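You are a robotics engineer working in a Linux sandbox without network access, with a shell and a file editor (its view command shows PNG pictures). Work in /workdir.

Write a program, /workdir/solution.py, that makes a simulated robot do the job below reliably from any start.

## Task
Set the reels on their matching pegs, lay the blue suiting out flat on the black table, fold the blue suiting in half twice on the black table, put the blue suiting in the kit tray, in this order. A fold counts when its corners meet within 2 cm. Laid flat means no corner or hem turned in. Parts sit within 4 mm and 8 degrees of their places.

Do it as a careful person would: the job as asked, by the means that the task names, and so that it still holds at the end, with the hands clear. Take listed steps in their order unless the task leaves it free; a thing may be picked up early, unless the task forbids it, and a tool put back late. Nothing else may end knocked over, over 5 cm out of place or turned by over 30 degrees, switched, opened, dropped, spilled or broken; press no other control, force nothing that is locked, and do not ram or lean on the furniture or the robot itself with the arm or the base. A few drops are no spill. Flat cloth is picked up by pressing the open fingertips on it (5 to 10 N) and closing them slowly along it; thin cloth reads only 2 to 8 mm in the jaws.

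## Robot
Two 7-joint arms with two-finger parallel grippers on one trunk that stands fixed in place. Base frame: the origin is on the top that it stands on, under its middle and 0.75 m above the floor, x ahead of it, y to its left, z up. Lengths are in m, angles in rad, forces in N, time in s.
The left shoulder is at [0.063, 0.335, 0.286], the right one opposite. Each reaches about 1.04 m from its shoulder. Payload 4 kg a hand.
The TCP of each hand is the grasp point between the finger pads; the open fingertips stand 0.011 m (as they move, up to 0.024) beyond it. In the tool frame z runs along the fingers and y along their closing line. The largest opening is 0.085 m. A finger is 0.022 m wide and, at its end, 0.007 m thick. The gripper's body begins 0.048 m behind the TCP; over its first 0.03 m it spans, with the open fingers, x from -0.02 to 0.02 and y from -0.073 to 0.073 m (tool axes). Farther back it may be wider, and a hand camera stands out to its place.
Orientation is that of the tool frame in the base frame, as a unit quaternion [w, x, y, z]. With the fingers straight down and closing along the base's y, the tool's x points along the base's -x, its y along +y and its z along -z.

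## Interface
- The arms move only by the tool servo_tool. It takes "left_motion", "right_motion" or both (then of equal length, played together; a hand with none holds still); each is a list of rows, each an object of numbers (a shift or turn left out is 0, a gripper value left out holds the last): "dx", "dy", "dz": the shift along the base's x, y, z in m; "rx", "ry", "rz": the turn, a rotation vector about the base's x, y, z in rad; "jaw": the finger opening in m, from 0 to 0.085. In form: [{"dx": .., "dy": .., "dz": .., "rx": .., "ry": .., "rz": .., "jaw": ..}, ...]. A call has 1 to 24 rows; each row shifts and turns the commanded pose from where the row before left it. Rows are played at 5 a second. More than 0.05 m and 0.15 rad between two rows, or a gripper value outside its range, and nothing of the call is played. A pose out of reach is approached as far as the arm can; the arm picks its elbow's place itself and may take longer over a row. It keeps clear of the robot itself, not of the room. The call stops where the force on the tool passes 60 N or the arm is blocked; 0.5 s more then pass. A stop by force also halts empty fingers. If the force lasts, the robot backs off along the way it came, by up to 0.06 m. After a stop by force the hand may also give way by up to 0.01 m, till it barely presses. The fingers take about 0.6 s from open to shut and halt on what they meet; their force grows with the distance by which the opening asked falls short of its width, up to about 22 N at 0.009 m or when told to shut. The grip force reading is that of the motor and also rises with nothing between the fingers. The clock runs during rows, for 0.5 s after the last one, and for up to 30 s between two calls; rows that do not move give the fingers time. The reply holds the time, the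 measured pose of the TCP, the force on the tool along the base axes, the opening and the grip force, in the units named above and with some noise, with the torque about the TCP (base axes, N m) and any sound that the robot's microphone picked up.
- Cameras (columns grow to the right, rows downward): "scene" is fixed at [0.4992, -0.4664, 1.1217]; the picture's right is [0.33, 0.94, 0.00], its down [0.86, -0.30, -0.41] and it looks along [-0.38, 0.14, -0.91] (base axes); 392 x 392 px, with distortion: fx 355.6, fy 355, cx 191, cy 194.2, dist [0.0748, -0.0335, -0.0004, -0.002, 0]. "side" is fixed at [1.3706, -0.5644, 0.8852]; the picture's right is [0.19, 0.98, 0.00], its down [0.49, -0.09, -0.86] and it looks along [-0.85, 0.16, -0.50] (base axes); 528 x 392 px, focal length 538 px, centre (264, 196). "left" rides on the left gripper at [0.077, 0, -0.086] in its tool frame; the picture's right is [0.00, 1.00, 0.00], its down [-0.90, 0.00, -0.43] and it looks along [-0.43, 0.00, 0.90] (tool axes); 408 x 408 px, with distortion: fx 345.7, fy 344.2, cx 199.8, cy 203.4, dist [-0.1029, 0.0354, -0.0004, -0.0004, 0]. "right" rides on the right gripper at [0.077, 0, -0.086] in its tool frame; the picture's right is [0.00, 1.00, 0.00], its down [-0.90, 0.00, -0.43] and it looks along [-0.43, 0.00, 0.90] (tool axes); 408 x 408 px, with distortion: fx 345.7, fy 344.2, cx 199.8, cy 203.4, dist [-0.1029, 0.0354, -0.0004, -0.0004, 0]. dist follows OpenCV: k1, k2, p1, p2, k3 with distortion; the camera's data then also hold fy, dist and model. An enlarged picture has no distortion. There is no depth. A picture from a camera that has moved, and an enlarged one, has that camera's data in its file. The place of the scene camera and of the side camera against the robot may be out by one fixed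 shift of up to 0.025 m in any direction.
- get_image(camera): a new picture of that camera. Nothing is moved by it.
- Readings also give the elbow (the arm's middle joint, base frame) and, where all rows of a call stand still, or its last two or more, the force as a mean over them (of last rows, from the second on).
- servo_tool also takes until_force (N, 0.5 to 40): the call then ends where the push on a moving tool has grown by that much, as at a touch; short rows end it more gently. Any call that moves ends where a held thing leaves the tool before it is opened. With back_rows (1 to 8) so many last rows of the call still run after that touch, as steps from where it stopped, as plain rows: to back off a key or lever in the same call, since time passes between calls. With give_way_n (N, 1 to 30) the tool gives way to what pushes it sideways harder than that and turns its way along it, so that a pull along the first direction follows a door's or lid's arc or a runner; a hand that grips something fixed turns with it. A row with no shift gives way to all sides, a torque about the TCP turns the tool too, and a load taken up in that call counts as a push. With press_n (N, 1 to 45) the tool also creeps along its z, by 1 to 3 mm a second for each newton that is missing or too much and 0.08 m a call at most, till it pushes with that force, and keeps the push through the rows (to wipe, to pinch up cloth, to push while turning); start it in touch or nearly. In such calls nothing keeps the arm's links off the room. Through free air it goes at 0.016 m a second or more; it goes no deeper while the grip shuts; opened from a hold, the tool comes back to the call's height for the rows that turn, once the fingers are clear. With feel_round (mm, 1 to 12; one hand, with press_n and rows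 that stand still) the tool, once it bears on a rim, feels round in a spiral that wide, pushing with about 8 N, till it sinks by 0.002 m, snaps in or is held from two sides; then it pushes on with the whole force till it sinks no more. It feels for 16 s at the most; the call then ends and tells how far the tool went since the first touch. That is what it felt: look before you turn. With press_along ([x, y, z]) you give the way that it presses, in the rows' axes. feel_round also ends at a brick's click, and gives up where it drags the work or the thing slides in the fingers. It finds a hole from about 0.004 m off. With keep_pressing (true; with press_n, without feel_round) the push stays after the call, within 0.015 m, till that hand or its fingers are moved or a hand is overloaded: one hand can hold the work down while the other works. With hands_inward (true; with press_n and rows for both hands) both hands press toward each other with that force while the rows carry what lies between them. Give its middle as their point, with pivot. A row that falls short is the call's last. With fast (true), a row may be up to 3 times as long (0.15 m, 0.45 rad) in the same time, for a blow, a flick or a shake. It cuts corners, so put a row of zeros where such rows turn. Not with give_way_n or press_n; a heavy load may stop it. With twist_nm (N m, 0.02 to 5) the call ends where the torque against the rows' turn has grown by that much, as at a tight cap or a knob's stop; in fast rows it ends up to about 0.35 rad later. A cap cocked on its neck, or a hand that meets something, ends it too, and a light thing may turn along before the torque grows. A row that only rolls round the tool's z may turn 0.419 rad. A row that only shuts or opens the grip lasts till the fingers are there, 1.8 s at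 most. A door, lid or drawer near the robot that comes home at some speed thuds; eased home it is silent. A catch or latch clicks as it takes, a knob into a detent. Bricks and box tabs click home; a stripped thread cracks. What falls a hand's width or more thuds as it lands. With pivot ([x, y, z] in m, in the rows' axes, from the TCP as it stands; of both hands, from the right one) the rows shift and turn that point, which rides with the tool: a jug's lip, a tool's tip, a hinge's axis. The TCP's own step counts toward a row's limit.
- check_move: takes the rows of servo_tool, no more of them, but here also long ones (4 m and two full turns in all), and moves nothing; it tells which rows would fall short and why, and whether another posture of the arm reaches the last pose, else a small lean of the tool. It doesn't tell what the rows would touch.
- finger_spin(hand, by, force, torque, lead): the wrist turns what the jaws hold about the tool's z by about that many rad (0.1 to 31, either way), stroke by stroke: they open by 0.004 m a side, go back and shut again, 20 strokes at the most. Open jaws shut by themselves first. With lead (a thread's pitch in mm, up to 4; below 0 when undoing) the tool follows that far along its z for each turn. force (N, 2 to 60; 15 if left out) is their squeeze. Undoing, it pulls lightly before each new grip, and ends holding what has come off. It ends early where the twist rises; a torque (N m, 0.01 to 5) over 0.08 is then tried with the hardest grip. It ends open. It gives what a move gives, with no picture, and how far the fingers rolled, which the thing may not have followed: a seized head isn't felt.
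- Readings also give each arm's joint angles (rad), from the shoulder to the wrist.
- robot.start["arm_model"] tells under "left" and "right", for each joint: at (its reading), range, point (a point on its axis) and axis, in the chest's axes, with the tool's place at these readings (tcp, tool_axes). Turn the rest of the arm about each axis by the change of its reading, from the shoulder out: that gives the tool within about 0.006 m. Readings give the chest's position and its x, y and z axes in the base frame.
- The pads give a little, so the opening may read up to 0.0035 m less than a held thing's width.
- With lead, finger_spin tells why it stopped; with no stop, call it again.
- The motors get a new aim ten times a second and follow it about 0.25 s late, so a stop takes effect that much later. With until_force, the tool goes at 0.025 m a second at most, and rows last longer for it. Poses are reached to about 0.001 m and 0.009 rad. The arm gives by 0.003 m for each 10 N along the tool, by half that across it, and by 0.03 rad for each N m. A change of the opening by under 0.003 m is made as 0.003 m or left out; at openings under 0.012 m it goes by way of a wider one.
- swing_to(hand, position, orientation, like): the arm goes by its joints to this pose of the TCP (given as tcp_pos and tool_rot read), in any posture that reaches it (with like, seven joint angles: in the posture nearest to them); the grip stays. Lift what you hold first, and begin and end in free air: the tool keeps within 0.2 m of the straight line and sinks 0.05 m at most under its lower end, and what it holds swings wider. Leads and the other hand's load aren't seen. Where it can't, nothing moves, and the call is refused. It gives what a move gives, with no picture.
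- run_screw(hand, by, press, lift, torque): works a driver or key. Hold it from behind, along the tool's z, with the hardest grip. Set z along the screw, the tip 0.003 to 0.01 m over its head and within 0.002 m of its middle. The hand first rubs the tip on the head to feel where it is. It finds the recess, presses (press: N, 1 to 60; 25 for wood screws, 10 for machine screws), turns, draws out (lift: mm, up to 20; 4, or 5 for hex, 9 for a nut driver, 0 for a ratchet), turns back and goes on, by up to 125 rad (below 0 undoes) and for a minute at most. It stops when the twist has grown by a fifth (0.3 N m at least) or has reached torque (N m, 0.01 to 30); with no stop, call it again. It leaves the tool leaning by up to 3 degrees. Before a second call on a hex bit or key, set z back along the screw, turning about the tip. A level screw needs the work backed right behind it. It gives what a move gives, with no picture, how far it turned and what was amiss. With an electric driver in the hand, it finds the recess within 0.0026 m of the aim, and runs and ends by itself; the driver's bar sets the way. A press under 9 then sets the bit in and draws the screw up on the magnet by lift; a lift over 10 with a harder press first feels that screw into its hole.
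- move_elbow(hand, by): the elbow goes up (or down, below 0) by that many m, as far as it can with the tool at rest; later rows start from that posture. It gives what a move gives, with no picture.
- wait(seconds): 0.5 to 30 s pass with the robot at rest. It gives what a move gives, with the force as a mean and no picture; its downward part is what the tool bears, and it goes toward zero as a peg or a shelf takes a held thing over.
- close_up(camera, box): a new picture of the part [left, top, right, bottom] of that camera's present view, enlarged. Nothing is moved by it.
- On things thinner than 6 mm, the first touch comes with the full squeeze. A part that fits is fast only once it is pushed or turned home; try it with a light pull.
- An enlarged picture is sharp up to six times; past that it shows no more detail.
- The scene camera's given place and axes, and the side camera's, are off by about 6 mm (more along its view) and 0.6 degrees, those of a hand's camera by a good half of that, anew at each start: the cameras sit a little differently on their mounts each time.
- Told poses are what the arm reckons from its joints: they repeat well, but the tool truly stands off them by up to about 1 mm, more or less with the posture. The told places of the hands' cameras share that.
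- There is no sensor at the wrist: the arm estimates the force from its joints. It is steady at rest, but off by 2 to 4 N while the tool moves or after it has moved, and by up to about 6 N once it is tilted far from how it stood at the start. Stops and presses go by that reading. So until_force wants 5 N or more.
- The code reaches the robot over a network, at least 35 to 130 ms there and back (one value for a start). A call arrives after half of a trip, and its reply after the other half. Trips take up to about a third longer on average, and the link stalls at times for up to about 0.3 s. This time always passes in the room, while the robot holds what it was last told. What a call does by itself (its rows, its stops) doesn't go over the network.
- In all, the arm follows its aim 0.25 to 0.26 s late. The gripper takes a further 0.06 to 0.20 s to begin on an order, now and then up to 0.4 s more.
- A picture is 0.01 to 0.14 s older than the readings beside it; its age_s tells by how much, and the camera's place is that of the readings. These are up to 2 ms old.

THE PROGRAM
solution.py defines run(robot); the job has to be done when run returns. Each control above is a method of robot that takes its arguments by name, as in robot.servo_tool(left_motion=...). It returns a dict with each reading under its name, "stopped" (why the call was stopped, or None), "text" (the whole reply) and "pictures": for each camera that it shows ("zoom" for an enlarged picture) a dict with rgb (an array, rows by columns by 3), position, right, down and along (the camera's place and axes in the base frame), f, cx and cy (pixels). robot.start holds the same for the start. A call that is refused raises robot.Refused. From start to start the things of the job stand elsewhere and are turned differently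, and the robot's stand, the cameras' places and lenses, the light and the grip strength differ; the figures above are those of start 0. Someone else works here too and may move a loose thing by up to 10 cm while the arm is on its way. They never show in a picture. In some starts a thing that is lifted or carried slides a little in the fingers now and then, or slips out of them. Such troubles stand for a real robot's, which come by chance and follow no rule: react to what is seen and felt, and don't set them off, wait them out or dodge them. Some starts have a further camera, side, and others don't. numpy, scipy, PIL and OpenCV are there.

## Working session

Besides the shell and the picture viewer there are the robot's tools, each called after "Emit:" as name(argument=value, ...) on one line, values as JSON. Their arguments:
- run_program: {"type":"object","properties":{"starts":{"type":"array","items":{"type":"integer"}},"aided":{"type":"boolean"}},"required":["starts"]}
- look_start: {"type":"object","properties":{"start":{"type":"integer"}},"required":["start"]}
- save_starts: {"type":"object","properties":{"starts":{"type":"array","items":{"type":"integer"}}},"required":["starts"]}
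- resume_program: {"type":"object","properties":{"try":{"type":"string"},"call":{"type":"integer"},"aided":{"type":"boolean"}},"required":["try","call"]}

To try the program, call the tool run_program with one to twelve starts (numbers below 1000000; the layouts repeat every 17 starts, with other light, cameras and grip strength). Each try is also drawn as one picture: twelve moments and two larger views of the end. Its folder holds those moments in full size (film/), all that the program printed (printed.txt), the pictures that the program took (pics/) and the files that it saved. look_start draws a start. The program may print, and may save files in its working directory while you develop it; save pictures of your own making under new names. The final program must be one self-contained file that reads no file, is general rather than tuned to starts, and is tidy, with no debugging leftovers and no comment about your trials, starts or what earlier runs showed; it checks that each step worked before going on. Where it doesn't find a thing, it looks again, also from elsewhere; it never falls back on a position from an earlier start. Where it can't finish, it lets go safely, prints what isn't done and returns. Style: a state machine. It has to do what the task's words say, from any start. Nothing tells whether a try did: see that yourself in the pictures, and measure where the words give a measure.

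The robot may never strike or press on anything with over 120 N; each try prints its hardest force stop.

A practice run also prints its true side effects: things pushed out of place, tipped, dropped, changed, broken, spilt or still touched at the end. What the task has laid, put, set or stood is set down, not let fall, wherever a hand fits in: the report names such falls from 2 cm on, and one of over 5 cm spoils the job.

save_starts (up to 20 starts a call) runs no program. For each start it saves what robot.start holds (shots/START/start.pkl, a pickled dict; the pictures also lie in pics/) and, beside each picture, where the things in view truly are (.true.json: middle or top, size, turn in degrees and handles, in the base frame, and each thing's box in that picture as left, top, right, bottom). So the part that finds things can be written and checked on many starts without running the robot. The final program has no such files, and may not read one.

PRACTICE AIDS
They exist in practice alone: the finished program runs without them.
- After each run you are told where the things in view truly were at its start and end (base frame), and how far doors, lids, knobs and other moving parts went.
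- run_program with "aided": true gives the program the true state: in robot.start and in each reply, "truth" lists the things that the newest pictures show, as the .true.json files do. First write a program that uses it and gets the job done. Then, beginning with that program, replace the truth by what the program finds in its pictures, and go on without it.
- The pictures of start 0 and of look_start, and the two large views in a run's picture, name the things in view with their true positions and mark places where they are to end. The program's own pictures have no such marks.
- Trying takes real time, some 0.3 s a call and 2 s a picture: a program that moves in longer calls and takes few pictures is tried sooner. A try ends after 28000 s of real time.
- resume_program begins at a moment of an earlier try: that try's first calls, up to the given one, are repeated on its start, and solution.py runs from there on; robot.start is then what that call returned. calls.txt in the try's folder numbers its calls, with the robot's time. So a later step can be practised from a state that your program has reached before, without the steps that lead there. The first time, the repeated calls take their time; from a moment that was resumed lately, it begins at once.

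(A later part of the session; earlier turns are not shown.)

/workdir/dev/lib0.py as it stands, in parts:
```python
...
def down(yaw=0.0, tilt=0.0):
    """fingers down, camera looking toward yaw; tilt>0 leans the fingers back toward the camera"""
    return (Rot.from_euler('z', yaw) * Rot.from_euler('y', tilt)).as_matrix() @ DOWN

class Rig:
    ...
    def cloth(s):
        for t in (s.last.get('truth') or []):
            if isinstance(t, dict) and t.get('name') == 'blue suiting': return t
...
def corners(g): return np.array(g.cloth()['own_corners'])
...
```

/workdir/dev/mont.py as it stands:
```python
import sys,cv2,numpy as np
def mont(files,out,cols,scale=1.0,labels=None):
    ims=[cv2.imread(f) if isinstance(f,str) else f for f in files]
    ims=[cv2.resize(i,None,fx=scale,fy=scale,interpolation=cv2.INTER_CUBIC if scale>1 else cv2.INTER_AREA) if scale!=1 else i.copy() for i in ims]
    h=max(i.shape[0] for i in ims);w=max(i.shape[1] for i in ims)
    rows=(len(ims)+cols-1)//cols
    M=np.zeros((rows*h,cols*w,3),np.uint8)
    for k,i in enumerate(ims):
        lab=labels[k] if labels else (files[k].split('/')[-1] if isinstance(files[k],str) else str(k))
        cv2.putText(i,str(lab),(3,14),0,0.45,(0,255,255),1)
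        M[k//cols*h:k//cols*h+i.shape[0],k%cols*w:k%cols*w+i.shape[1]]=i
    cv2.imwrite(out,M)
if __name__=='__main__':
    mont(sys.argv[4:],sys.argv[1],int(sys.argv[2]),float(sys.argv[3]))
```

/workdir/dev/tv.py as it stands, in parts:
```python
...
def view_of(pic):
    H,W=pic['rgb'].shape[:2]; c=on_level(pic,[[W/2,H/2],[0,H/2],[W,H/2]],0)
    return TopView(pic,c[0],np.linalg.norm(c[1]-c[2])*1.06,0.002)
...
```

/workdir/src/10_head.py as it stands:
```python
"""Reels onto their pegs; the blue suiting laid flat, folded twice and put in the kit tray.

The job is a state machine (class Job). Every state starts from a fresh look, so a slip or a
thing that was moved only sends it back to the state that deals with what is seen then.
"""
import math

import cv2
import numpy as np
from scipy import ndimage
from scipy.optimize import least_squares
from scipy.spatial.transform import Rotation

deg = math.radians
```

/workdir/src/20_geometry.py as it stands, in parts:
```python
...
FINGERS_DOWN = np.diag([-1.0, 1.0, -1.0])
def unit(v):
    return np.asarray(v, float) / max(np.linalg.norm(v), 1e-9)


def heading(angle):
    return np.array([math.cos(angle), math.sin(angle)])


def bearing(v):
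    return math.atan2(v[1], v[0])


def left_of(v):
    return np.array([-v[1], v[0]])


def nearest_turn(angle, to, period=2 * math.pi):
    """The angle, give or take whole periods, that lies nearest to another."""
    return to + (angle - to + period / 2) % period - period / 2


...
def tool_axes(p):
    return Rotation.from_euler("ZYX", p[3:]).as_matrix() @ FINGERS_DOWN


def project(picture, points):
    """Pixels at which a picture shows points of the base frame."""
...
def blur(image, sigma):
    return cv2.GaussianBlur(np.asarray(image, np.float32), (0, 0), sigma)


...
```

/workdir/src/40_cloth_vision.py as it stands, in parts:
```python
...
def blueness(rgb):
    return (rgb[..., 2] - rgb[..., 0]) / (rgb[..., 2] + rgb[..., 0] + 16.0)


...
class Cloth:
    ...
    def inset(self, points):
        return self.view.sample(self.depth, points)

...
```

View /workdir/view/a.png

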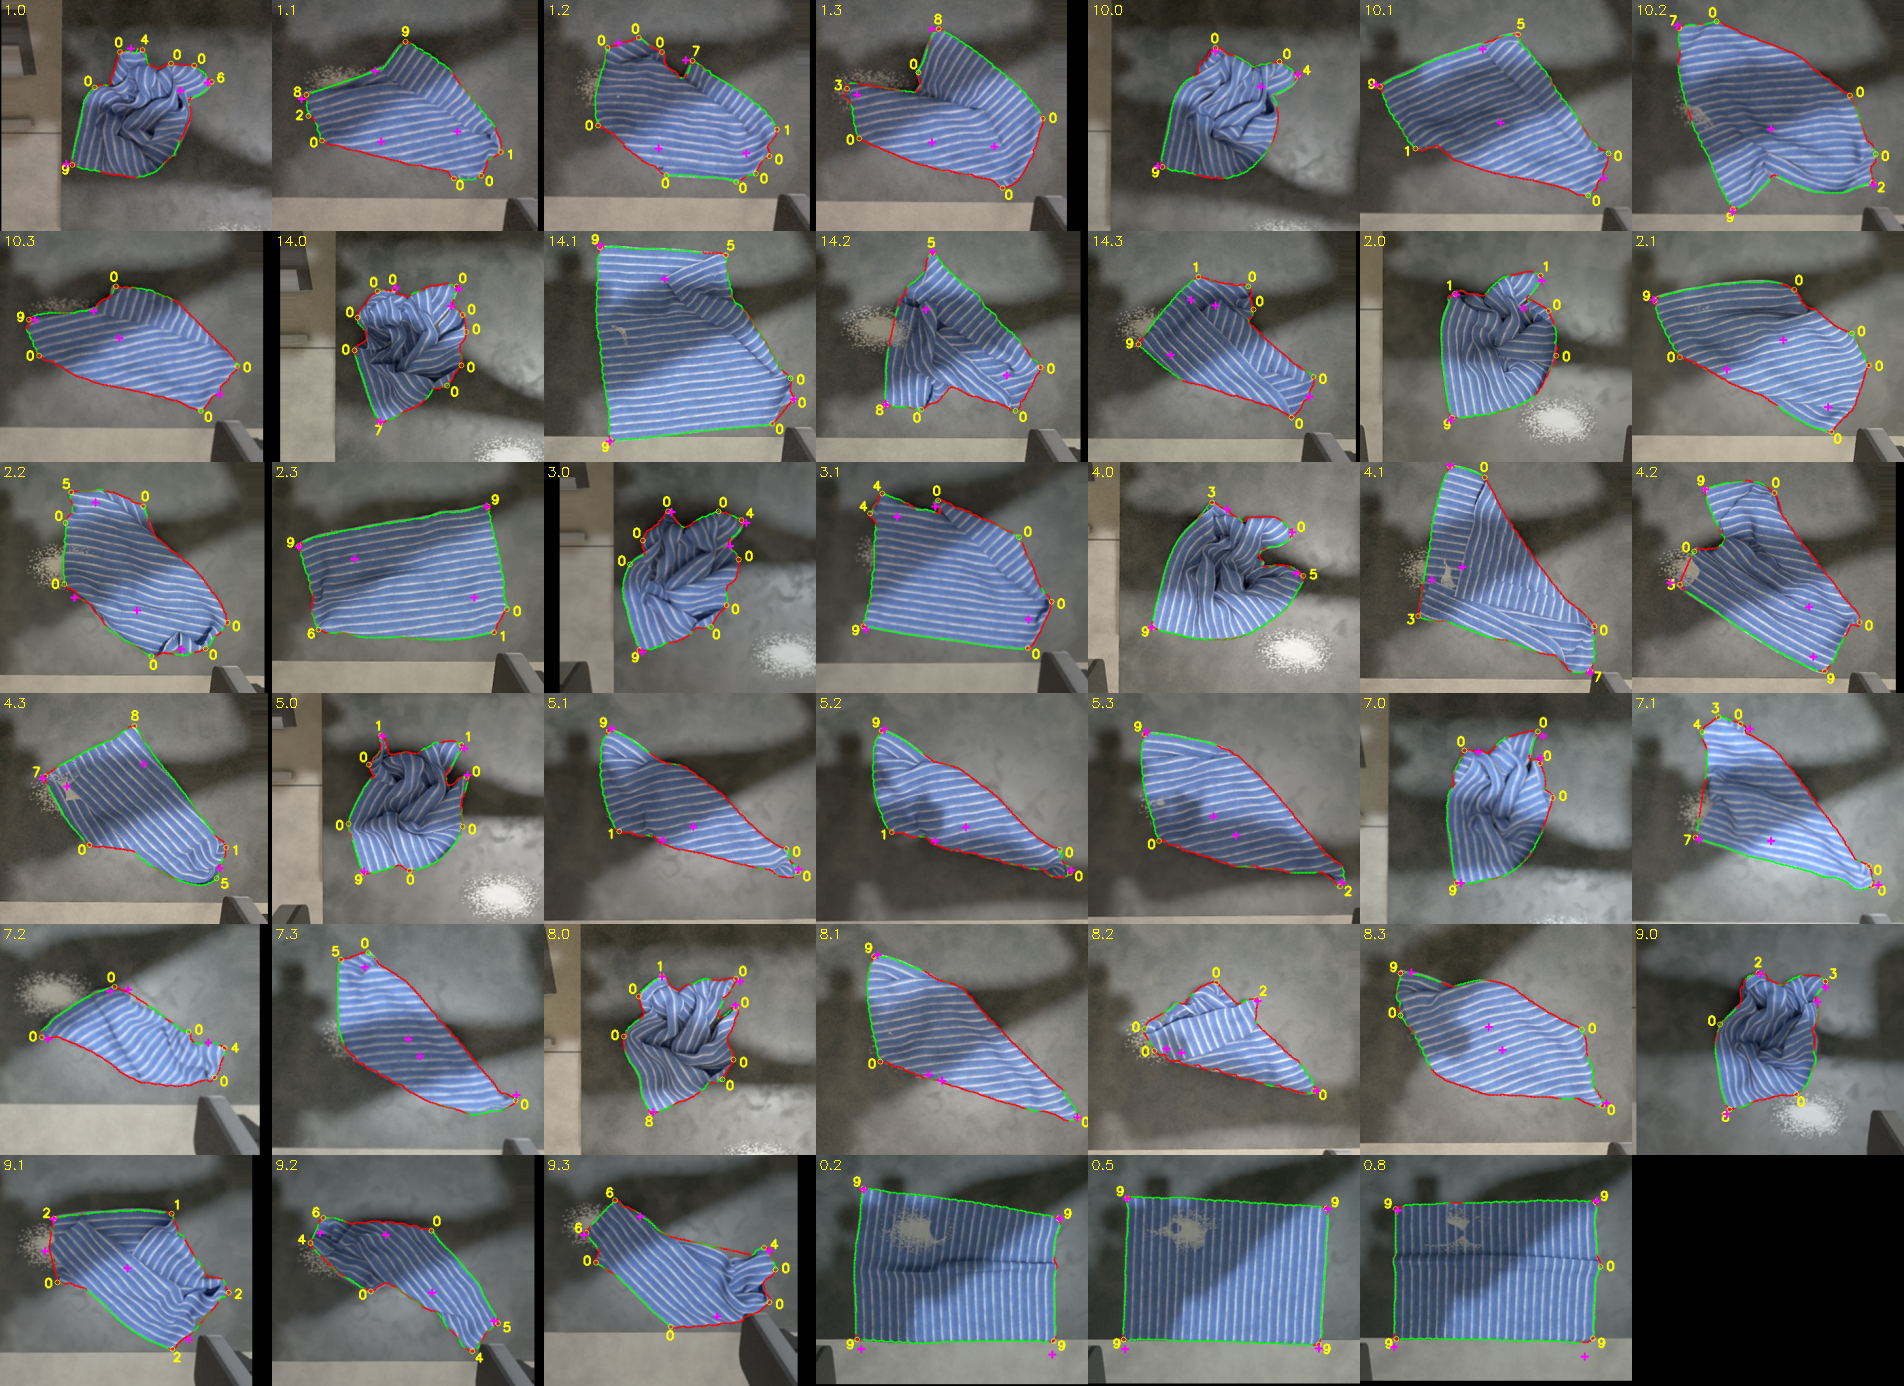

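```bash
cd /workdir; cat > src/30_rig.py <<'EOF'

# ---------------------------------------------------------------- the robot

HANDS = ("left", "right")
HAND_CAMERA = np.array([0.077, 0.0, -0.086])  # in the tool frame
CAMERA_SQUINT = 0.444  # between a hand camera's view and its fingers
HAND_LENGTH = 0.307  # wrist to TCP
ARM_LENGTH = 0.72  # shoulder to wrist
ONE_PLY = 0.001  # the least opening that tells of cloth in the jaws


class Trouble(Exception):
    """A step didn't go as planned; the job lets go and looks again."""


class Rig:
    """Moves by absolute poses, and pictures of places."""

    def __init__(self, robot):
        self.robot, self.now = robot, dict(robot.start)
        chest, axes = np.array(self.now["chest position"]), np.array(self.now["chest axes"])
        self.shoulder = {h: chest + np.array(self.now["arm_model"][h]["point"][1]) @ axes for h in HANDS}
        self.base = {h: (chest + np.array(self.now["arm_model"][h]["point"][0]) @ axes)[:2] for h in HANDS}
        self.yaw = {h: self.easy_yaw(h, self.now[h + "_tcp_pos"]) for h in HANDS}
        self.lens = {}

    def call(self, tool, **arguments):
        try:
            reply = getattr(self.robot, tool)(**arguments)
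        except self.robot.Refused as refusal:
            raise Trouble(f"{tool} was refused: {refusal}") from None
        self.now.update(reply)
        return reply

    def gap(self, hand):
        return self.now[hand + "_finger_gap"]

    def pose(self, hand):
        w, x, y, z = self.now[hand + "_tool_rot"]
        yaw, tilt, roll = Rotation.from_matrix(Rotation.from_quat([x, y, z, w]).as_matrix() @ FINGERS_DOWN).as_euler("ZYX")
        self.yaw[hand] = nearest_turn(yaw, self.yaw[hand])
        return np.array([*self.now[hand + "_tcp_pos"], self.yaw[hand], tilt, roll])

    def easy_yaw(self, hand, xy):
        """The yaw at which the wrist is in the middle of its range."""
        return bearing(np.asarray(xy[:2]) - self.base[hand]) + math.pi

    def play(self, rows, **options):
        """Plays {hand: rows}. Tells whether a touch that was asked for ended it."""
        for k in range(0, max(map(len, rows.values())), 24):
            stopped = self.call("servo_tool", **{h + "_motion": r[k:k + 24] for h, r in rows.items()}, **options)["stopped"]
            for hand in rows:
                self.pose(hand)
            if stopped and "until_force" in options and "left the tool" not in stopped:
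                return True
            if stopped:
                raise Trouble(stopped)
        return False

    def move(self, ways, step=0.048, jaw=None, strict=True, **options):
        """Takes the hands together through {hand: poses}."""
        tracks = {h: [self.pose(h)] for h in ways}
        for targets in zip(*ways.values()):
            spans = [(tracks[h][-1], np.asarray(t, float)) for h, t in zip(ways, targets)]
            n = max(max(np.linalg.norm((b - a)[:3]) / step, np.abs(b - a)[3:].sum() / 0.145) for a, b in spans)
            for h, (a, b) in zip(ways, spans):
                tracks[h] += list(np.linspace(a, b, max(1, math.ceil(n)) + 1)[1:])
        rows = {h: [] for h in ways}
        for h, track in tracks.items():
            for a, b in zip(track, track[1:]):
                turn = Rotation.from_matrix(tool_axes(b) @ tool_axes(a).T).as_rotvec()
                row = dict(zip(("dx", "dy", "dz", "rx", "ry", "rz"), map(float, [*(b - a)[:3], *turn])))
                rows[h].append(row if jaw is None else {**row, "jaw": float(jaw)})
        touched = self.play(rows, **options)
        for h in ways:
            miss = self.pose(h) - tracks[h][-1]
            if strict and not touched and (np.linalg.norm(miss[:3]) > 0.008 or np.abs(miss[3:]).max() > 0.08):
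                raise Trouble(f"the {h} hand fell short of its pose")
        return touched

    def route(self, hand, target, height):
        """Poses that lead up to a height, round the arm's own base, and down to the target."""
        start = self.pose(hand)
        a, b = start[:2] - self.base[hand], target[:2] - self.base[hand]
        way = [np.r_[start[:2], max(start[2], height), start[3:]], np.r_[target[:2], max(target[2], height), target[3:]]]
        way = list(np.linspace(*way, 4))
        for p, s in zip(way, np.linspace(0, 1, 4)):
            radius = np.linalg.norm(a) * (1 - s) + np.linalg.norm(b) * s
            p[:2] = self.base[hand] + radius * heading(bearing(a) * (1 - s) + bearing(b) * s)
        return way + [target]

    def travel(self, targets, height=0.09, **options):
        self.move({h: self.route(h, t, height) for h, t in targets.items()}, **options)

    def shift(self, hands, by, rows=1, jaw=None, **options):
        row = dict(zip(("dx", "dy", "dz"), (float(v) / rows for v in by)), **({} if jaw is None else {"jaw": float(jaw)}))
        return self.play({h: [row] * rows for h in hands}, **options)

    def camera_pose(self, xy, height, yaw):
        """The hand pose that puts its camera over a place, looking nearly straight down."""
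        p = pose(xy, height, yaw, 0.3)
        p[:3] -= tool_axes(p) @ HAND_CAMERA
        return p

    def picture(self, camera):
        self.lens[camera] = self.call("get_image", camera=camera)["pictures"][camera]
        return self.lens[camera]

    def close_up(self, hand, point, size):
        """An enlarged picture of a square of that size around a point."""
        lens = self.lens.get(hand) or self.robot.start.get("pictures", {}).get(hand) or self.picture(hand)
        p = self.pose(hand)
        axes = tool_axes(p)
        s, c = math.sin(CAMERA_SQUINT), math.cos(CAMERA_SQUINT)
        lens = {**lens, "position": p[:3] + axes @ HAND_CAMERA, "right": axes[:, 1], "down": axes @ [-c, 0, -s], "along": axes @ [-s, 0, c]}
        side = min(lens["rgb"].shape[:2])
        half = min(side / 2, 0.5 * size * lens["f"] / ((np.asarray(point) - lens["position"]) @ lens["along"]))
        u, v = np.clip(project(lens, point), half, side - half)
        return self.call("close_up", camera=hand, box=[int(u - half), int(v - half), int(u + half), int(v + half)])["pictures"]["zoom"]

    def pinch(self, targets, opening, creep=(0.0, 0.0), force=7.0):
        """Presses the open fingertips on the table at {hand: pose}, closes them slowly while the
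        hand creeps on by that much, and lifts a little. Tells the openings that are left."""
        level = {h: np.r_[t[:2], touch_height(t[4]) - 0.003, t[3:]] for h, t in targets.items()}
        self.travel(level, height=0.075, jaw=opening)
        press = {"press_n": force, "press_along": [0, 0, -1]}
        self.play({h: [{"jaw": opening}] * 3 for h in targets}, **press)
        n = math.ceil(opening / 0.0048)
        rows = [{"jaw": float(j), "dx": float(creep[0] / n), "dy": float(creep[1] / n), "rz": 0.001 * (-1) ** k}
                for k, j in enumerate(np.linspace(opening, 0, n + 1)[1:])]
        self.play({h: rows + [{"rz": 0.001}] for h in targets}, **press)
        self.shift(targets, [0, 0, 0.014], rows=2)
        gaps = [self.gap(h) for h in targets]
        if min(gaps) < ONE_PLY:
            raise Trouble("the pinch took no cloth")
        return gaps

    def let_go(self, hands, away):
        """Opens low over the table, and leaves the way the cloth was laid."""
        dx, dy = (float(v) for v in away)
        rows = [{"jaw": 0.028}, {"dx": dx, "dy": dy, "dz": 0.004}, {"dx": dx, "dy": dy, "dz": 0.02}, {"dz": 0.045}]
        self.play({h: rows for h in hands})

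    def slide(self, hand, start, by, yaw):
        """Draws cloth along the table under the shut fingertips."""
        self.travel({hand: pose(start, touch_height(0) - 0.001, yaw)}, height=0.075, jaw=0.0)
        n = math.ceil(np.linalg.norm(by) / 0.012)
        self.play({hand: [{"jaw": 0.0}] * 2 + [{"dx": float(by[0] / n), "dy": float(by[1] / n)}] * n}, press_n=6.0)
        self.shift([hand], [0, 0, 0.06], rows=2)


def touch_height(tilt):
    """The TCP's height when the shut fingertips touch the table."""
    return 0.0245 * math.cos(tilt) + 0.011 * abs(math.sin(tilt))

EOF
cat >> src/40_cloth_vision.py <<'EOF'

def table_edge(view, axis, low, high):
    """Where, between low and high along x (axis 0) or y (1), the dark table ends; or None."""
    light = np.log(blur(view.rgb, 1.0) + 12)
    valid = ndimage.binary_erosion(view.seen & (blueness(blur(view.rgb, 3)) < 0.22), iterations=3)
    change = np.linalg.norm(np.gradient(light, axis=axis), axis=-1) * valid
    strength = np.percentile(change, 80, axis=1 - axis)
    ticks = view.origin[axis] + np.arange(len(strength)) * view.step
    strength[(ticks < low) | (ticks > high)] = 0
    return ticks[np.argmax(strength)] if strength.max() > 0.07 else None


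def sides_of(corners):
    return np.linalg.norm(np.roll(corners, -1, 0) - corners, axis=1)


def shape_faults(cloth, corners):
    """How far the silhouette strays from four straight sides, and how far those are from square."""
    rim = np.concatenate([np.linspace(a, b, 40) for a, b in zip(corners, np.roll(corners, -1, 0))])
    missing = -cloth.inset(rim).min()
    outside = max(((a - cloth.outline) @ left_of(unit(b - a))).max() for a, b in zip(corners, np.roll(corners, -1, 0)))
    diagonals = np.linalg.norm(corners[:2] - corners[2:], axis=1)
    return missing, outside, abs(diagonals[0] - diagonals[1])

EOF
cat > dev/te.py <<'EOF'
exec(open('/workdir/dev/tv.py').read().split("if __name__")[0])
for r in sorted(sum([glob.glob('/workdir/runs/'+a+'*') for a in sys.argv[1:]],[])):
    s=r[-12:]
    for k,e in enumerate(pickle.load(open(r+'/log.pkl','rb'))):
        if e['cam']!='right': continue
        v=view_of(e['pic']); f=lambda x:'None' if x is None else '%.3f'%x
        s+=' | %s %s'%(f(table_edge(v,0,0.25,0.6)),f(table_edge(v,1,-1.2,-0.8)))
    print(s)
EOF
python dev/te.py 017 022 020 015
```

```text
s/015_start0 | 0.380 None | 0.379 None
s/017_start1 | None -0.923 | 0.379 None | 0.377 None | 0.378 None
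/017_start10 | None -0.924 | 0.377 None | 0.377 None | 0.377 None
/017_start14 | None -0.930 | 0.380 None | 0.380 None | 0.380 None
s/017_start2 | None -0.929 | 0.375 None | 0.375 None | 0.374 None
s/017_start3 | None -0.933 | 0.375 None
s/017_start4 | None -0.928 | 0.378 None | 0.377 None | 0.377 None
s/017_start5 | None -0.933 | 0.383 None | 0.382 None | 0.382 None
s/017_start7 | None -0.936 | 0.378 None | 0.379 None | 0.378 None
s/017_start8 | None -0.934 | 0.381 None | 0.382 None | 0.381 None
s/017_start9 | None -0.925 | 0.371 None | 0.372 None | 0.371 None
s/020_start0 | 0.379 None | 0.380 None | 0.378 None | 0.379 None
s/022_start0 | 0.380 None | 0.380 None | 0.380 None
```

```bash
cd /workdir; ls; ls src dev runs
```

```text
dev
pics
runs
shots
solution.py
src
start0
view
dev:
e1.py
e10.py
e11.py
e12.py
e13.py
e14.py
e15.py
e16.py
e17.py
e18.py
e19.py
e2.py
e3.py
e4.py
e5.py
e6.py
e7.py
e8.py
e9.py
last.sh
lib0.py
mont.py
te.py
tv.py
vr.py
vz.py

runs:
002_start2
003_start0
004_start0
005_start0
005_start1
005_start2
005_start3
006_start0
006_start2
006_start4
006_start9
008_start0
008_start17
008_start2
008_start4
008_start9
009_start0
010_start0
011_start0
012_start0
013_start0
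014_start0
015_start0
016_start0
017_start1
017_start10
017_start14
017_start2
017_start3
017_start4
017_start5
017_start7
017_start8
017_start9
018_start0
019_start0
020_start0
021_start0
022_start0

src:
10_head.py
20_geometry.py
30_rig.py
40_cloth_vision.py
```

```bash
cd /workdir; cat src/10_head.py src/20_geometry.py src/30_rig.py
```

```text
"""Reels onto their pegs; the blue suiting laid flat, folded twice and put in the kit tray.

The job is a state machine (class Job). Every state starts from a fresh look, so a slip or a
thing that was moved only sends it back to the state that deals with what is seen then.
"""
import math

import cv2
import numpy as np
from scipy import ndimage
from scipy.optimize import least_squares
from scipy.spatial.transform import Rotation

deg = math.radians


# ---------------------------------------------------------------- geometry and cameras

FINGERS_DOWN = np.diag([-1.0, 1.0, -1.0])


def unit(v):
    return np.asarray(v, float) / max(np.linalg.norm(v), 1e-9)


def heading(angle):
    return np.array([math.cos(angle), math.sin(angle)])


def bearing(v):
    return math.atan2(v[1], v[0])


def left_of(v):
    return np.array([-v[1], v[0]])


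def nearest_turn(angle, to, period=2 * math.pi):
    """The angle, give or take whole periods, that lies nearest to another."""
    return to + (angle - to + period / 2) % period - period / 2


def ramp(x, zero, one):
    return np.clip((x - zero) / (one - zero), 0.0, 1.0)


def pose(xy, z, yaw, tilt=0.0, roll=0.0):
    """A hand pose. The jaws close across yaw, tilt leans the wrist toward yaw, and roll leans it
    toward the right of yaw."""
    return np.array([xy[0], xy[1], z, yaw, tilt, roll], float)


def tool_axes(p):
    return Rotation.from_euler("ZYX", p[3:]).as_matrix() @ FINGERS_DOWN


def project(picture, points):
    """Pixels at which a picture shows points of the base frame."""
    d = np.asarray(points, float) - picture["position"]
    depth = np.maximum(d @ picture["along"], 1e-3)
    x, y = d @ picture["right"] / depth, d @ picture["down"] / depth
    if picture.get("dist") is not None:
        k1, k2, p1, p2, k3 = picture["dist"]
        r2 = np.minimum(x * x + y * y, 1.0)
        k = 1 + r2 * (k1 + r2 * (k2 + r2 * k3))
        x, y = x * k + 2 * p1 * x * y + p2 * (r2 + 2 * x * x), y * k + p1 * (r2 + 2 * y * y) + 2 * p2 * x * y
    return np.stack([picture["f"] * x + picture["cx"], picture.get("fy", picture["f"]) * y + picture["cy"]], -1)


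def on_level(picture, pixels, z):
    """Where the sight lines of pixels meet the level z."""
    pixels = np.asarray(pixels, float)
    camera = np.array([[picture["f"], 0, picture["cx"]], [0, picture.get("fy", picture["f"]), picture["cy"]], [0, 0, 1]])
    dist = np.array(picture["dist"] if picture.get("dist") is not None else [0.0] * 5, float)
    flat = cv2.undistortPoints(pixels.reshape(-1, 1, 2), camera, dist).reshape(pixels.shape)
    rays = flat[..., :1] * picture["right"] + flat[..., 1:] * picture["down"] + picture["along"]
    origin = np.asarray(picture["position"], float)
    return origin[:2] + rays[..., :2] * (z - origin[2]) / rays[..., 2:]


class TopView:
    """A picture redrawn on a level plane: rows run along x, columns along y."""

    def __init__(self, picture, centre, size, z=0.0, step=0.001):
        self.step, self.origin = step, np.asarray(centre, float)[:2] - size / 2
        ticks = np.arange(int(size / step)) * step
        self.x, self.y = np.meshgrid(self.origin[0] + ticks, self.origin[1] + ticks, indexing="ij")
        u, v = np.moveaxis(project(picture, np.dstack([self.x, self.y, np.full_like(self.x, z)])), -1, 0).astype(np.float32)
        rgb = np.asarray(picture["rgb"], np.float32)
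        self.seen = (u >= 0) & (v >= 0) & (u <= rgb.shape[1] - 1) & (v <= rgb.shape[0] - 1)
        self.rgb = cv2.remap(rgb, u, v, cv2.INTER_LINEAR, borderMode=cv2.BORDER_REPLICATE)

    def points(self, cells):
        return self.origin + np.asarray(cells, float) * self.step

    def sample(self, field, points):
        cells = (np.asarray(points, float) - self.origin) / self.step
        return ndimage.map_coordinates(field, np.moveaxis(cells, -1, 0), order=1, mode="nearest")


def blur(image, sigma):
    return cv2.GaussianBlur(np.asarray(image, np.float32), (0, 0), sigma)


def disc(radius):
    return cv2.getStructuringElement(cv2.MORPH_ELLIPSE, (2 * radius + 1, 2 * radius + 1))


def closed(mask, radius):
    return cv2.morphologyEx(mask.astype(np.uint8), cv2.MORPH_CLOSE, disc(radius)) > 0


def opened(mask, radius):
    return cv2.morphologyEx(mask.astype(np.uint8), cv2.MORPH_OPEN, disc(radius)) > 0


def grown(mask, radius):
    return cv2.dilate(mask.astype(np.uint8), disc(radius)) > 0


def largest(mask):
    labels, count = ndimage.label(mask)
    return labels == 1 + np.argmax(np.bincount(labels.ravel())[1:]) if count else mask


# ---------------------------------------------------------------- the robot

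HANDS = ("left", "right")
HAND_CAMERA = np.array([0.077, 0.0, -0.086])  # in the tool frame
CAMERA_SQUINT = 0.444  # between a hand camera's view and its fingers
HAND_LENGTH = 0.307  # wrist to TCP
ARM_LENGTH = 0.72  # shoulder to wrist
ONE_PLY = 0.001  # the least opening that tells of cloth in the jaws


class Trouble(Exception):
    """A step didn't go as planned; the job lets go and looks again."""


class Rig:
    """Moves by absolute poses, and pictures of places."""

    def __init__(self, robot):
        self.robot, self.now = robot, dict(robot.start)
        chest, axes = np.array(self.now["chest position"]), np.array(self.now["chest axes"])
        self.shoulder = {h: chest + np.array(self.now["arm_model"][h]["point"][1]) @ axes for h in HANDS}
        self.base = {h: (chest + np.array(self.now["arm_model"][h]["point"][0]) @ axes)[:2] for h in HANDS}
        self.yaw = {h: self.easy_yaw(h, self.now[h + "_tcp_pos"]) for h in HANDS}
        self.lens = {}

    def call(self, tool, **arguments):
        try:
            reply = getattr(self.robot, tool)(**arguments)
        except self.robot.Refused as refusal:
            raise Trouble(f"{tool} was refused: {refusal}") from None
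        self.now.update(reply)
        return reply

    def gap(self, hand):
        return self.now[hand + "_finger_gap"]

    def pose(self, hand):
        w, x, y, z = self.now[hand + "_tool_rot"]
        yaw, tilt, roll = Rotation.from_matrix(Rotation.from_quat([x, y, z, w]).as_matrix() @ FINGERS_DOWN).as_euler("ZYX")
        self.yaw[hand] = nearest_turn(yaw, self.yaw[hand])
        return np.array([*self.now[hand + "_tcp_pos"], self.yaw[hand], tilt, roll])

    def easy_yaw(self, hand, xy):
        """The yaw at which the wrist is in the middle of its range."""
        return bearing(np.asarray(xy[:2]) - self.base[hand]) + math.pi

    def play(self, rows, **options):
        """Plays {hand: rows}. Tells whether a touch that was asked for ended it."""
        for k in range(0, max(map(len, rows.values())), 24):
            stopped = self.call("servo_tool", **{h + "_motion": r[k:k + 24] for h, r in rows.items()}, **options)["stopped"]
            for hand in rows:
                self.pose(hand)
            if stopped and "until_force" in options and "left the tool" not in stopped:
                return True
            if stopped:
                raise Trouble(stopped)
        return False

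    def move(self, ways, step=0.048, jaw=None, strict=True, **options):
        """Takes the hands together through {hand: poses}."""
        tracks = {h: [self.pose(h)] for h in ways}
        for targets in zip(*ways.values()):
            spans = [(tracks[h][-1], np.asarray(t, float)) for h, t in zip(ways, targets)]
            n = max(max(np.linalg.norm((b - a)[:3]) / step, np.abs(b - a)[3:].sum() / 0.145) for a, b in spans)
            for h, (a, b) in zip(ways, spans):
                tracks[h] += list(np.linspace(a, b, max(1, math.ceil(n)) + 1)[1:])
        rows = {h: [] for h in ways}
        for h, track in tracks.items():
            for a, b in zip(track, track[1:]):
                turn = Rotation.from_matrix(tool_axes(b) @ tool_axes(a).T).as_rotvec()
                row = dict(zip(("dx", "dy", "dz", "rx", "ry", "rz"), map(float, [*(b - a)[:3], *turn])))
                rows[h].append(row if jaw is None else {**row, "jaw": float(jaw)})
        touched = self.play(rows, **options)
        for h in ways:
            miss = self.pose(h) - tracks[h][-1]
            if strict and not touched and (np.linalg.norm(miss[:3]) > 0.008 or np.abs(miss[3:]).max() > 0.08):
                raise Trouble(f"the {h} hand fell short of its pose")
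        return touched

    def route(self, hand, target, height):
        """Poses that lead up to a height, round the arm's own base, and down to the target."""
        start = self.pose(hand)
        a, b = start[:2] - self.base[hand], target[:2] - self.base[hand]
        way = [np.r_[start[:2], max(start[2], height), start[3:]], np.r_[target[:2], max(target[2], height), target[3:]]]
        way = list(np.linspace(*way, 4))
        for p, s in zip(way, np.linspace(0, 1, 4)):
            radius = np.linalg.norm(a) * (1 - s) + np.linalg.norm(b) * s
            p[:2] = self.base[hand] + radius * heading(bearing(a) * (1 - s) + bearing(b) * s)
        return way + [target]

    def travel(self, targets, height=0.09, **options):
        self.move({h: self.route(h, t, height) for h, t in targets.items()}, **options)

    def shift(self, hands, by, rows=1, jaw=None, **options):
        row = dict(zip(("dx", "dy", "dz"), (float(v) / rows for v in by)), **({} if jaw is None else {"jaw": float(jaw)}))
        return self.play({h: [row] * rows for h in hands}, **options)

    def camera_pose(self, xy, height, yaw):
        """The hand pose that puts its camera over a place, looking nearly straight down."""
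        p = pose(xy, height, yaw, 0.3)
        p[:3] -= tool_axes(p) @ HAND_CAMERA
        return p

    def picture(self, camera):
        self.lens[camera] = self.call("get_image", camera=camera)["pictures"][camera]
        return self.lens[camera]

    def close_up(self, hand, point, size):
        """An enlarged picture of a square of that size around a point."""
        lens = self.lens.get(hand) or self.robot.start.get("pictures", {}).get(hand) or self.picture(hand)
        p = self.pose(hand)
        axes = tool_axes(p)
        s, c = math.sin(CAMERA_SQUINT), math.cos(CAMERA_SQUINT)
        lens = {**lens, "position": p[:3] + axes @ HAND_CAMERA, "right": axes[:, 1], "down": axes @ [-c, 0, -s], "along": axes @ [-s, 0, c]}
        side = min(lens["rgb"].shape[:2])
        half = min(side / 2, 0.5 * size * lens["f"] / ((np.asarray(point) - lens["position"]) @ lens["along"]))
        u, v = np.clip(project(lens, point), half, side - half)
        return self.call("close_up", camera=hand, box=[int(u - half), int(v - half), int(u + half), int(v + half)])["pictures"]["zoom"]

    def pinch(self, targets, opening, creep=(0.0, 0.0), force=7.0):
        """Presses the open fingertips on the table at {hand: pose}, closes them slowly while the
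        hand creeps on by that much, and lifts a little. Tells the openings that are left."""
        level = {h: np.r_[t[:2], touch_height(t[4]) - 0.003, t[3:]] for h, t in targets.items()}
        self.travel(level, height=0.075, jaw=opening)
        press = {"press_n": force, "press_along": [0, 0, -1]}
        self.play({h: [{"jaw": opening}] * 3 for h in targets}, **press)
        n = math.ceil(opening / 0.0048)
        rows = [{"jaw": float(j), "dx": float(creep[0] / n), "dy": float(creep[1] / n), "rz": 0.001 * (-1) ** k}
                for k, j in enumerate(np.linspace(opening, 0, n + 1)[1:])]
        self.play({h: rows + [{"rz": 0.001}] for h in targets}, **press)
        self.shift(targets, [0, 0, 0.014], rows=2)
        gaps = [self.gap(h) for h in targets]
        if min(gaps) < ONE_PLY:
            raise Trouble("the pinch took no cloth")
        return gaps

    def let_go(self, hands, away):
        """Opens low over the table, and leaves the way the cloth was laid."""
        dx, dy = (float(v) for v in away)
        rows = [{"jaw": 0.028}, {"dx": dx, "dy": dy, "dz": 0.004}, {"dx": dx, "dy": dy, "dz": 0.02}, {"dz": 0.045}]
        self.play({h: rows for h in hands})

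    def slide(self, hand, start, by, yaw):
        """Draws cloth along the table under the shut fingertips."""
        self.travel({hand: pose(start, touch_height(0) - 0.001, yaw)}, height=0.075, jaw=0.0)
        n = math.ceil(np.linalg.norm(by) / 0.012)
        self.play({hand: [{"jaw": 0.0}] * 2 + [{"dx": float(by[0] / n), "dy": float(by[1] / n)}] * n}, press_n=6.0)
        self.shift([hand], [0, 0, 0.06], rows=2)


def touch_height(tilt):
    """The TCP's height when the shut fingertips touch the table."""
    return 0.0245 * math.cos(tilt) + 0.011 * abs(math.sin(tilt))
```

```bash
cd /workdir; cat src/40_cloth_vision.py
```

```text
# ---------------------------------------------------------------- seeing the cloth

SPACING = 0.002  # between the points of an outline


def blueness(rgb):
    return (rgb[..., 2] - rgb[..., 0]) / (rgb[..., 2] + rgb[..., 0] + 16.0)


def cloth_mask(view):
    """The cloth's silhouette, or None. Colour ratios keep shadows out of it."""
    blue = blueness(blur(view.rgb, 0.9))
    smooth = blur(blue, 4)
    ground, peak = np.percentile(smooth[view.seen], [35, 99])
    if peak - ground < 0.12:
        return None
    core = largest(opened((smooth > (ground + peak) / 2) & view.seen, 4))
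    if core.sum() * view.step ** 2 < 0.004:
        return None
    around = grown(core, 25) & ~grown(core, 10) & view.seen
    ground = np.median(smooth[around]) if around.any() else ground
    level = ground + 0.45 * (np.percentile(blue[core], 60) - ground)
    mask = opened(closed((blue > level) & grown(core, 30) & view.seen, 3), 1)
    mask = ndimage.binary_fill_holes(largest(mask))
    # Chalk on the table shines through the cloth: bridge the bites that it takes out of the edge.
    red = cv2.medianBlur(view.rgb[..., 0].astype(np.uint8), 7)
    backdrop = cv2.morphologyEx(red, cv2.MORPH_OPEN, np.ones((81, 81), np.uint8))
    chalk = opened((red > 1.6 * backdrop.astype(float) + 12) & (blur(blue, 2) < level), 3)
    patches, count = ndimage.label(grown(chalk, 14))
    for k in range(1, count + 1):
        patch = patches == k
        if (patch & mask).sum() > 100 and patch.sum() * view.step ** 2 < 0.014:
            hull = cv2.convexHull(cv2.findNonZero((patch & mask).astype(np.uint8)))
            mask = cv2.fillConvexPoly(mask.astype(np.uint8), hull, 1) > 0
    return ndimage.binary_fill_holes(mask)


class Cloth:
    """The cloth as seen from above: its outline (anticlockwise), and where that is hem or corner."""

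    def __init__(self, view, mask):
        self.view, self.mask = view, mask
        self.area = mask.sum() * view.step ** 2
        self.centre = view.points(ndimage.center_of_mass(mask))
        self.cut_off = bool((mask & ~ndimage.binary_erosion(view.seen, iterations=4)).any())
        self.depth = (ndimage.distance_transform_edt(mask) - ndimage.distance_transform_edt(~mask)) * view.step
        self.outline = self.trace()
        self.stripes = self.stripe_field()
        self.hem, self.corner, self.tips = self.read_outline()

    def trace(self):
        contours, _ = cv2.findContours(self.mask.astype(np.uint8), cv2.RETR_EXTERNAL, cv2.CHAIN_APPROX_NONE)
        line = self.view.points(max(contours, key=len)[:, 0, ::-1])
        line = ndimage.gaussian_filter1d(line, 1.5, axis=0, mode="wrap")
        if cv2.contourArea(line.astype(np.float32), oriented=True) < 0:
            line = line[::-1]
        line = np.vstack([line, line[:1]])
        run = np.r_[0, np.cumsum(np.linalg.norm(np.diff(line, axis=0), axis=1))]
        at = np.arange(0, run[-1], SPACING)
        return np.stack([np.interp(at, run, line[:, 0]), np.interp(at, run, line[:, 1])], 1)

    def stripe_field(self):
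        """The stripes' direction as a complex number of twice its angle."""
        light = np.log(blur(self.view.rgb[..., :2].mean(-1), 0.8) + 8)
        gx, gy = np.gradient(light)
        square = -(gx + 1j * gy) ** 2 * (self.depth > 0.003)
        return (blur(square.real, 5) + 1j * blur(square.imag, 5)) / (blur(np.abs(square), 5) + 1e-9)

    def read_outline(self):
        """A hem runs along the stripes or straight across them; two such meet squarely at a corner."""
        z = self.outline @ [1, 1j]
        along = np.roll(z, -5) - np.roll(z, 5)
        along /= np.abs(along) + 1e-9
        inside = z + 0.008j * along
        stripes = self.view.sample(self.stripes, np.stack([inside.real, inside.imag], 1))
        match = stripes * np.conj(along) ** 2
        match = ndimage.uniform_filter1d(match.real, 5, mode="wrap") + 1j * ndimage.uniform_filter1d(match.imag, 5, mode="wrap")
        skew = np.abs(np.angle(match ** 2)) / 4
        hem = ramp(skew, deg(20), deg(9)) * ramp(np.abs(match), 0.3, 0.6)
        signed = hem * np.sign(match.real)
        arms = ndimage.uniform_filter1d(signed, 17, mode="wrap")
        turn = np.angle((np.roll(z, -22) - np.roll(z, -6)) / (np.roll(z, 6) - np.roll(z, 22)))
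        corner = np.sqrt(np.maximum(-np.roll(arms, 14) * np.roll(arms, -14), 0)) * ramp(np.abs(turn - math.pi / 2), deg(40), deg(15))
        bend = np.angle((np.roll(z, -10) - z) / (z - np.roll(z, 10)))
        tips = np.flatnonzero((bend == ndimage.maximum_filter1d(bend, 21, mode="wrap")) & (bend > deg(28)))
        return hem, ndimage.maximum_filter1d(corner, 7, mode="wrap"), tips

    def arc(self, i, j):
        """Indices of the outline from i on to j."""
        n = len(self.outline)
        return np.arange(i, i + (j - i) % n + 1) % n

    def inset(self, points):
        return self.view.sample(self.depth, points)

    def quad(self):
        """Four corners, anticlockwise, where straight lines laid on the four sides meet."""
        corners = cv2.boxPoints(cv2.minAreaRect((self.outline * 1000).astype(np.float32))) / 1000.0
        corners = corners[np.argsort([bearing(c - corners.mean(0)) for c in corners])].astype(float)
        for reach in (0.03, 0.012, 0.006):
            lines = []
            for a, b in zip(corners, np.roll(corners, -1, 0)):
                along = unit(b - a)
                s, off = (self.outline - a) @ along, (self.outline - a) @ left_of(along)
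                near = (s > 0.015) & (s < np.linalg.norm(b - a) - 0.015) & (np.abs(off) < reach)
                if near.sum() >= 10:
                    vx, vy, px, py = cv2.fitLine((self.outline[near] * 1000).astype(np.float32), cv2.DIST_L1, 0, 0.01, 0.01).ravel()
                    a, along = np.array([px, py]) / 1000.0, np.array([vx, vy], float)
                lines.append((left_of(along), left_of(along) @ a))
            corners = np.array([np.linalg.lstsq([m[0], n[0]], [m[1], n[1]], rcond=None)[0] for m, n in zip(lines[-1:] + lines[:-1], lines)])
        return corners


def table_edge(view, axis, low, high):
    """Where, between low and high along x (axis 0) or y (1), the dark table ends; or None."""
    light = np.log(blur(view.rgb, 1.0) + 12)
    valid = ndimage.binary_erosion(view.seen & (blueness(blur(view.rgb, 3)) < 0.22), iterations=3)
    change = np.linalg.norm(np.gradient(light, axis=axis), axis=-1) * valid
    strength = np.percentile(change, 80, axis=1 - axis)
    ticks = view.origin[axis] + np.arange(len(strength)) * view.step
    strength[(ticks < low) | (ticks > high)] = 0
    return ticks[np.argmax(strength)] if strength.max() > 0.07 else None


def sides_of(corners):
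    return np.linalg.norm(np.roll(corners, -1, 0) - corners, axis=1)


def shape_faults(cloth, corners):
    """How far the silhouette strays from four straight sides, and how far those are from square."""
    rim = np.concatenate([np.linspace(a, b, 40) for a, b in zip(corners, np.roll(corners, -1, 0))])
    missing = -cloth.inset(rim).min()
    outside = max(((a - cloth.outline) @ left_of(unit(b - a))).max() for a, b in zip(corners, np.roll(corners, -1, 0)))
    diagonals = np.linalg.norm(corners[:2] - corners[2:], axis=1)
    return missing, outside, abs(diagonals[0] - diagonals[1])
```

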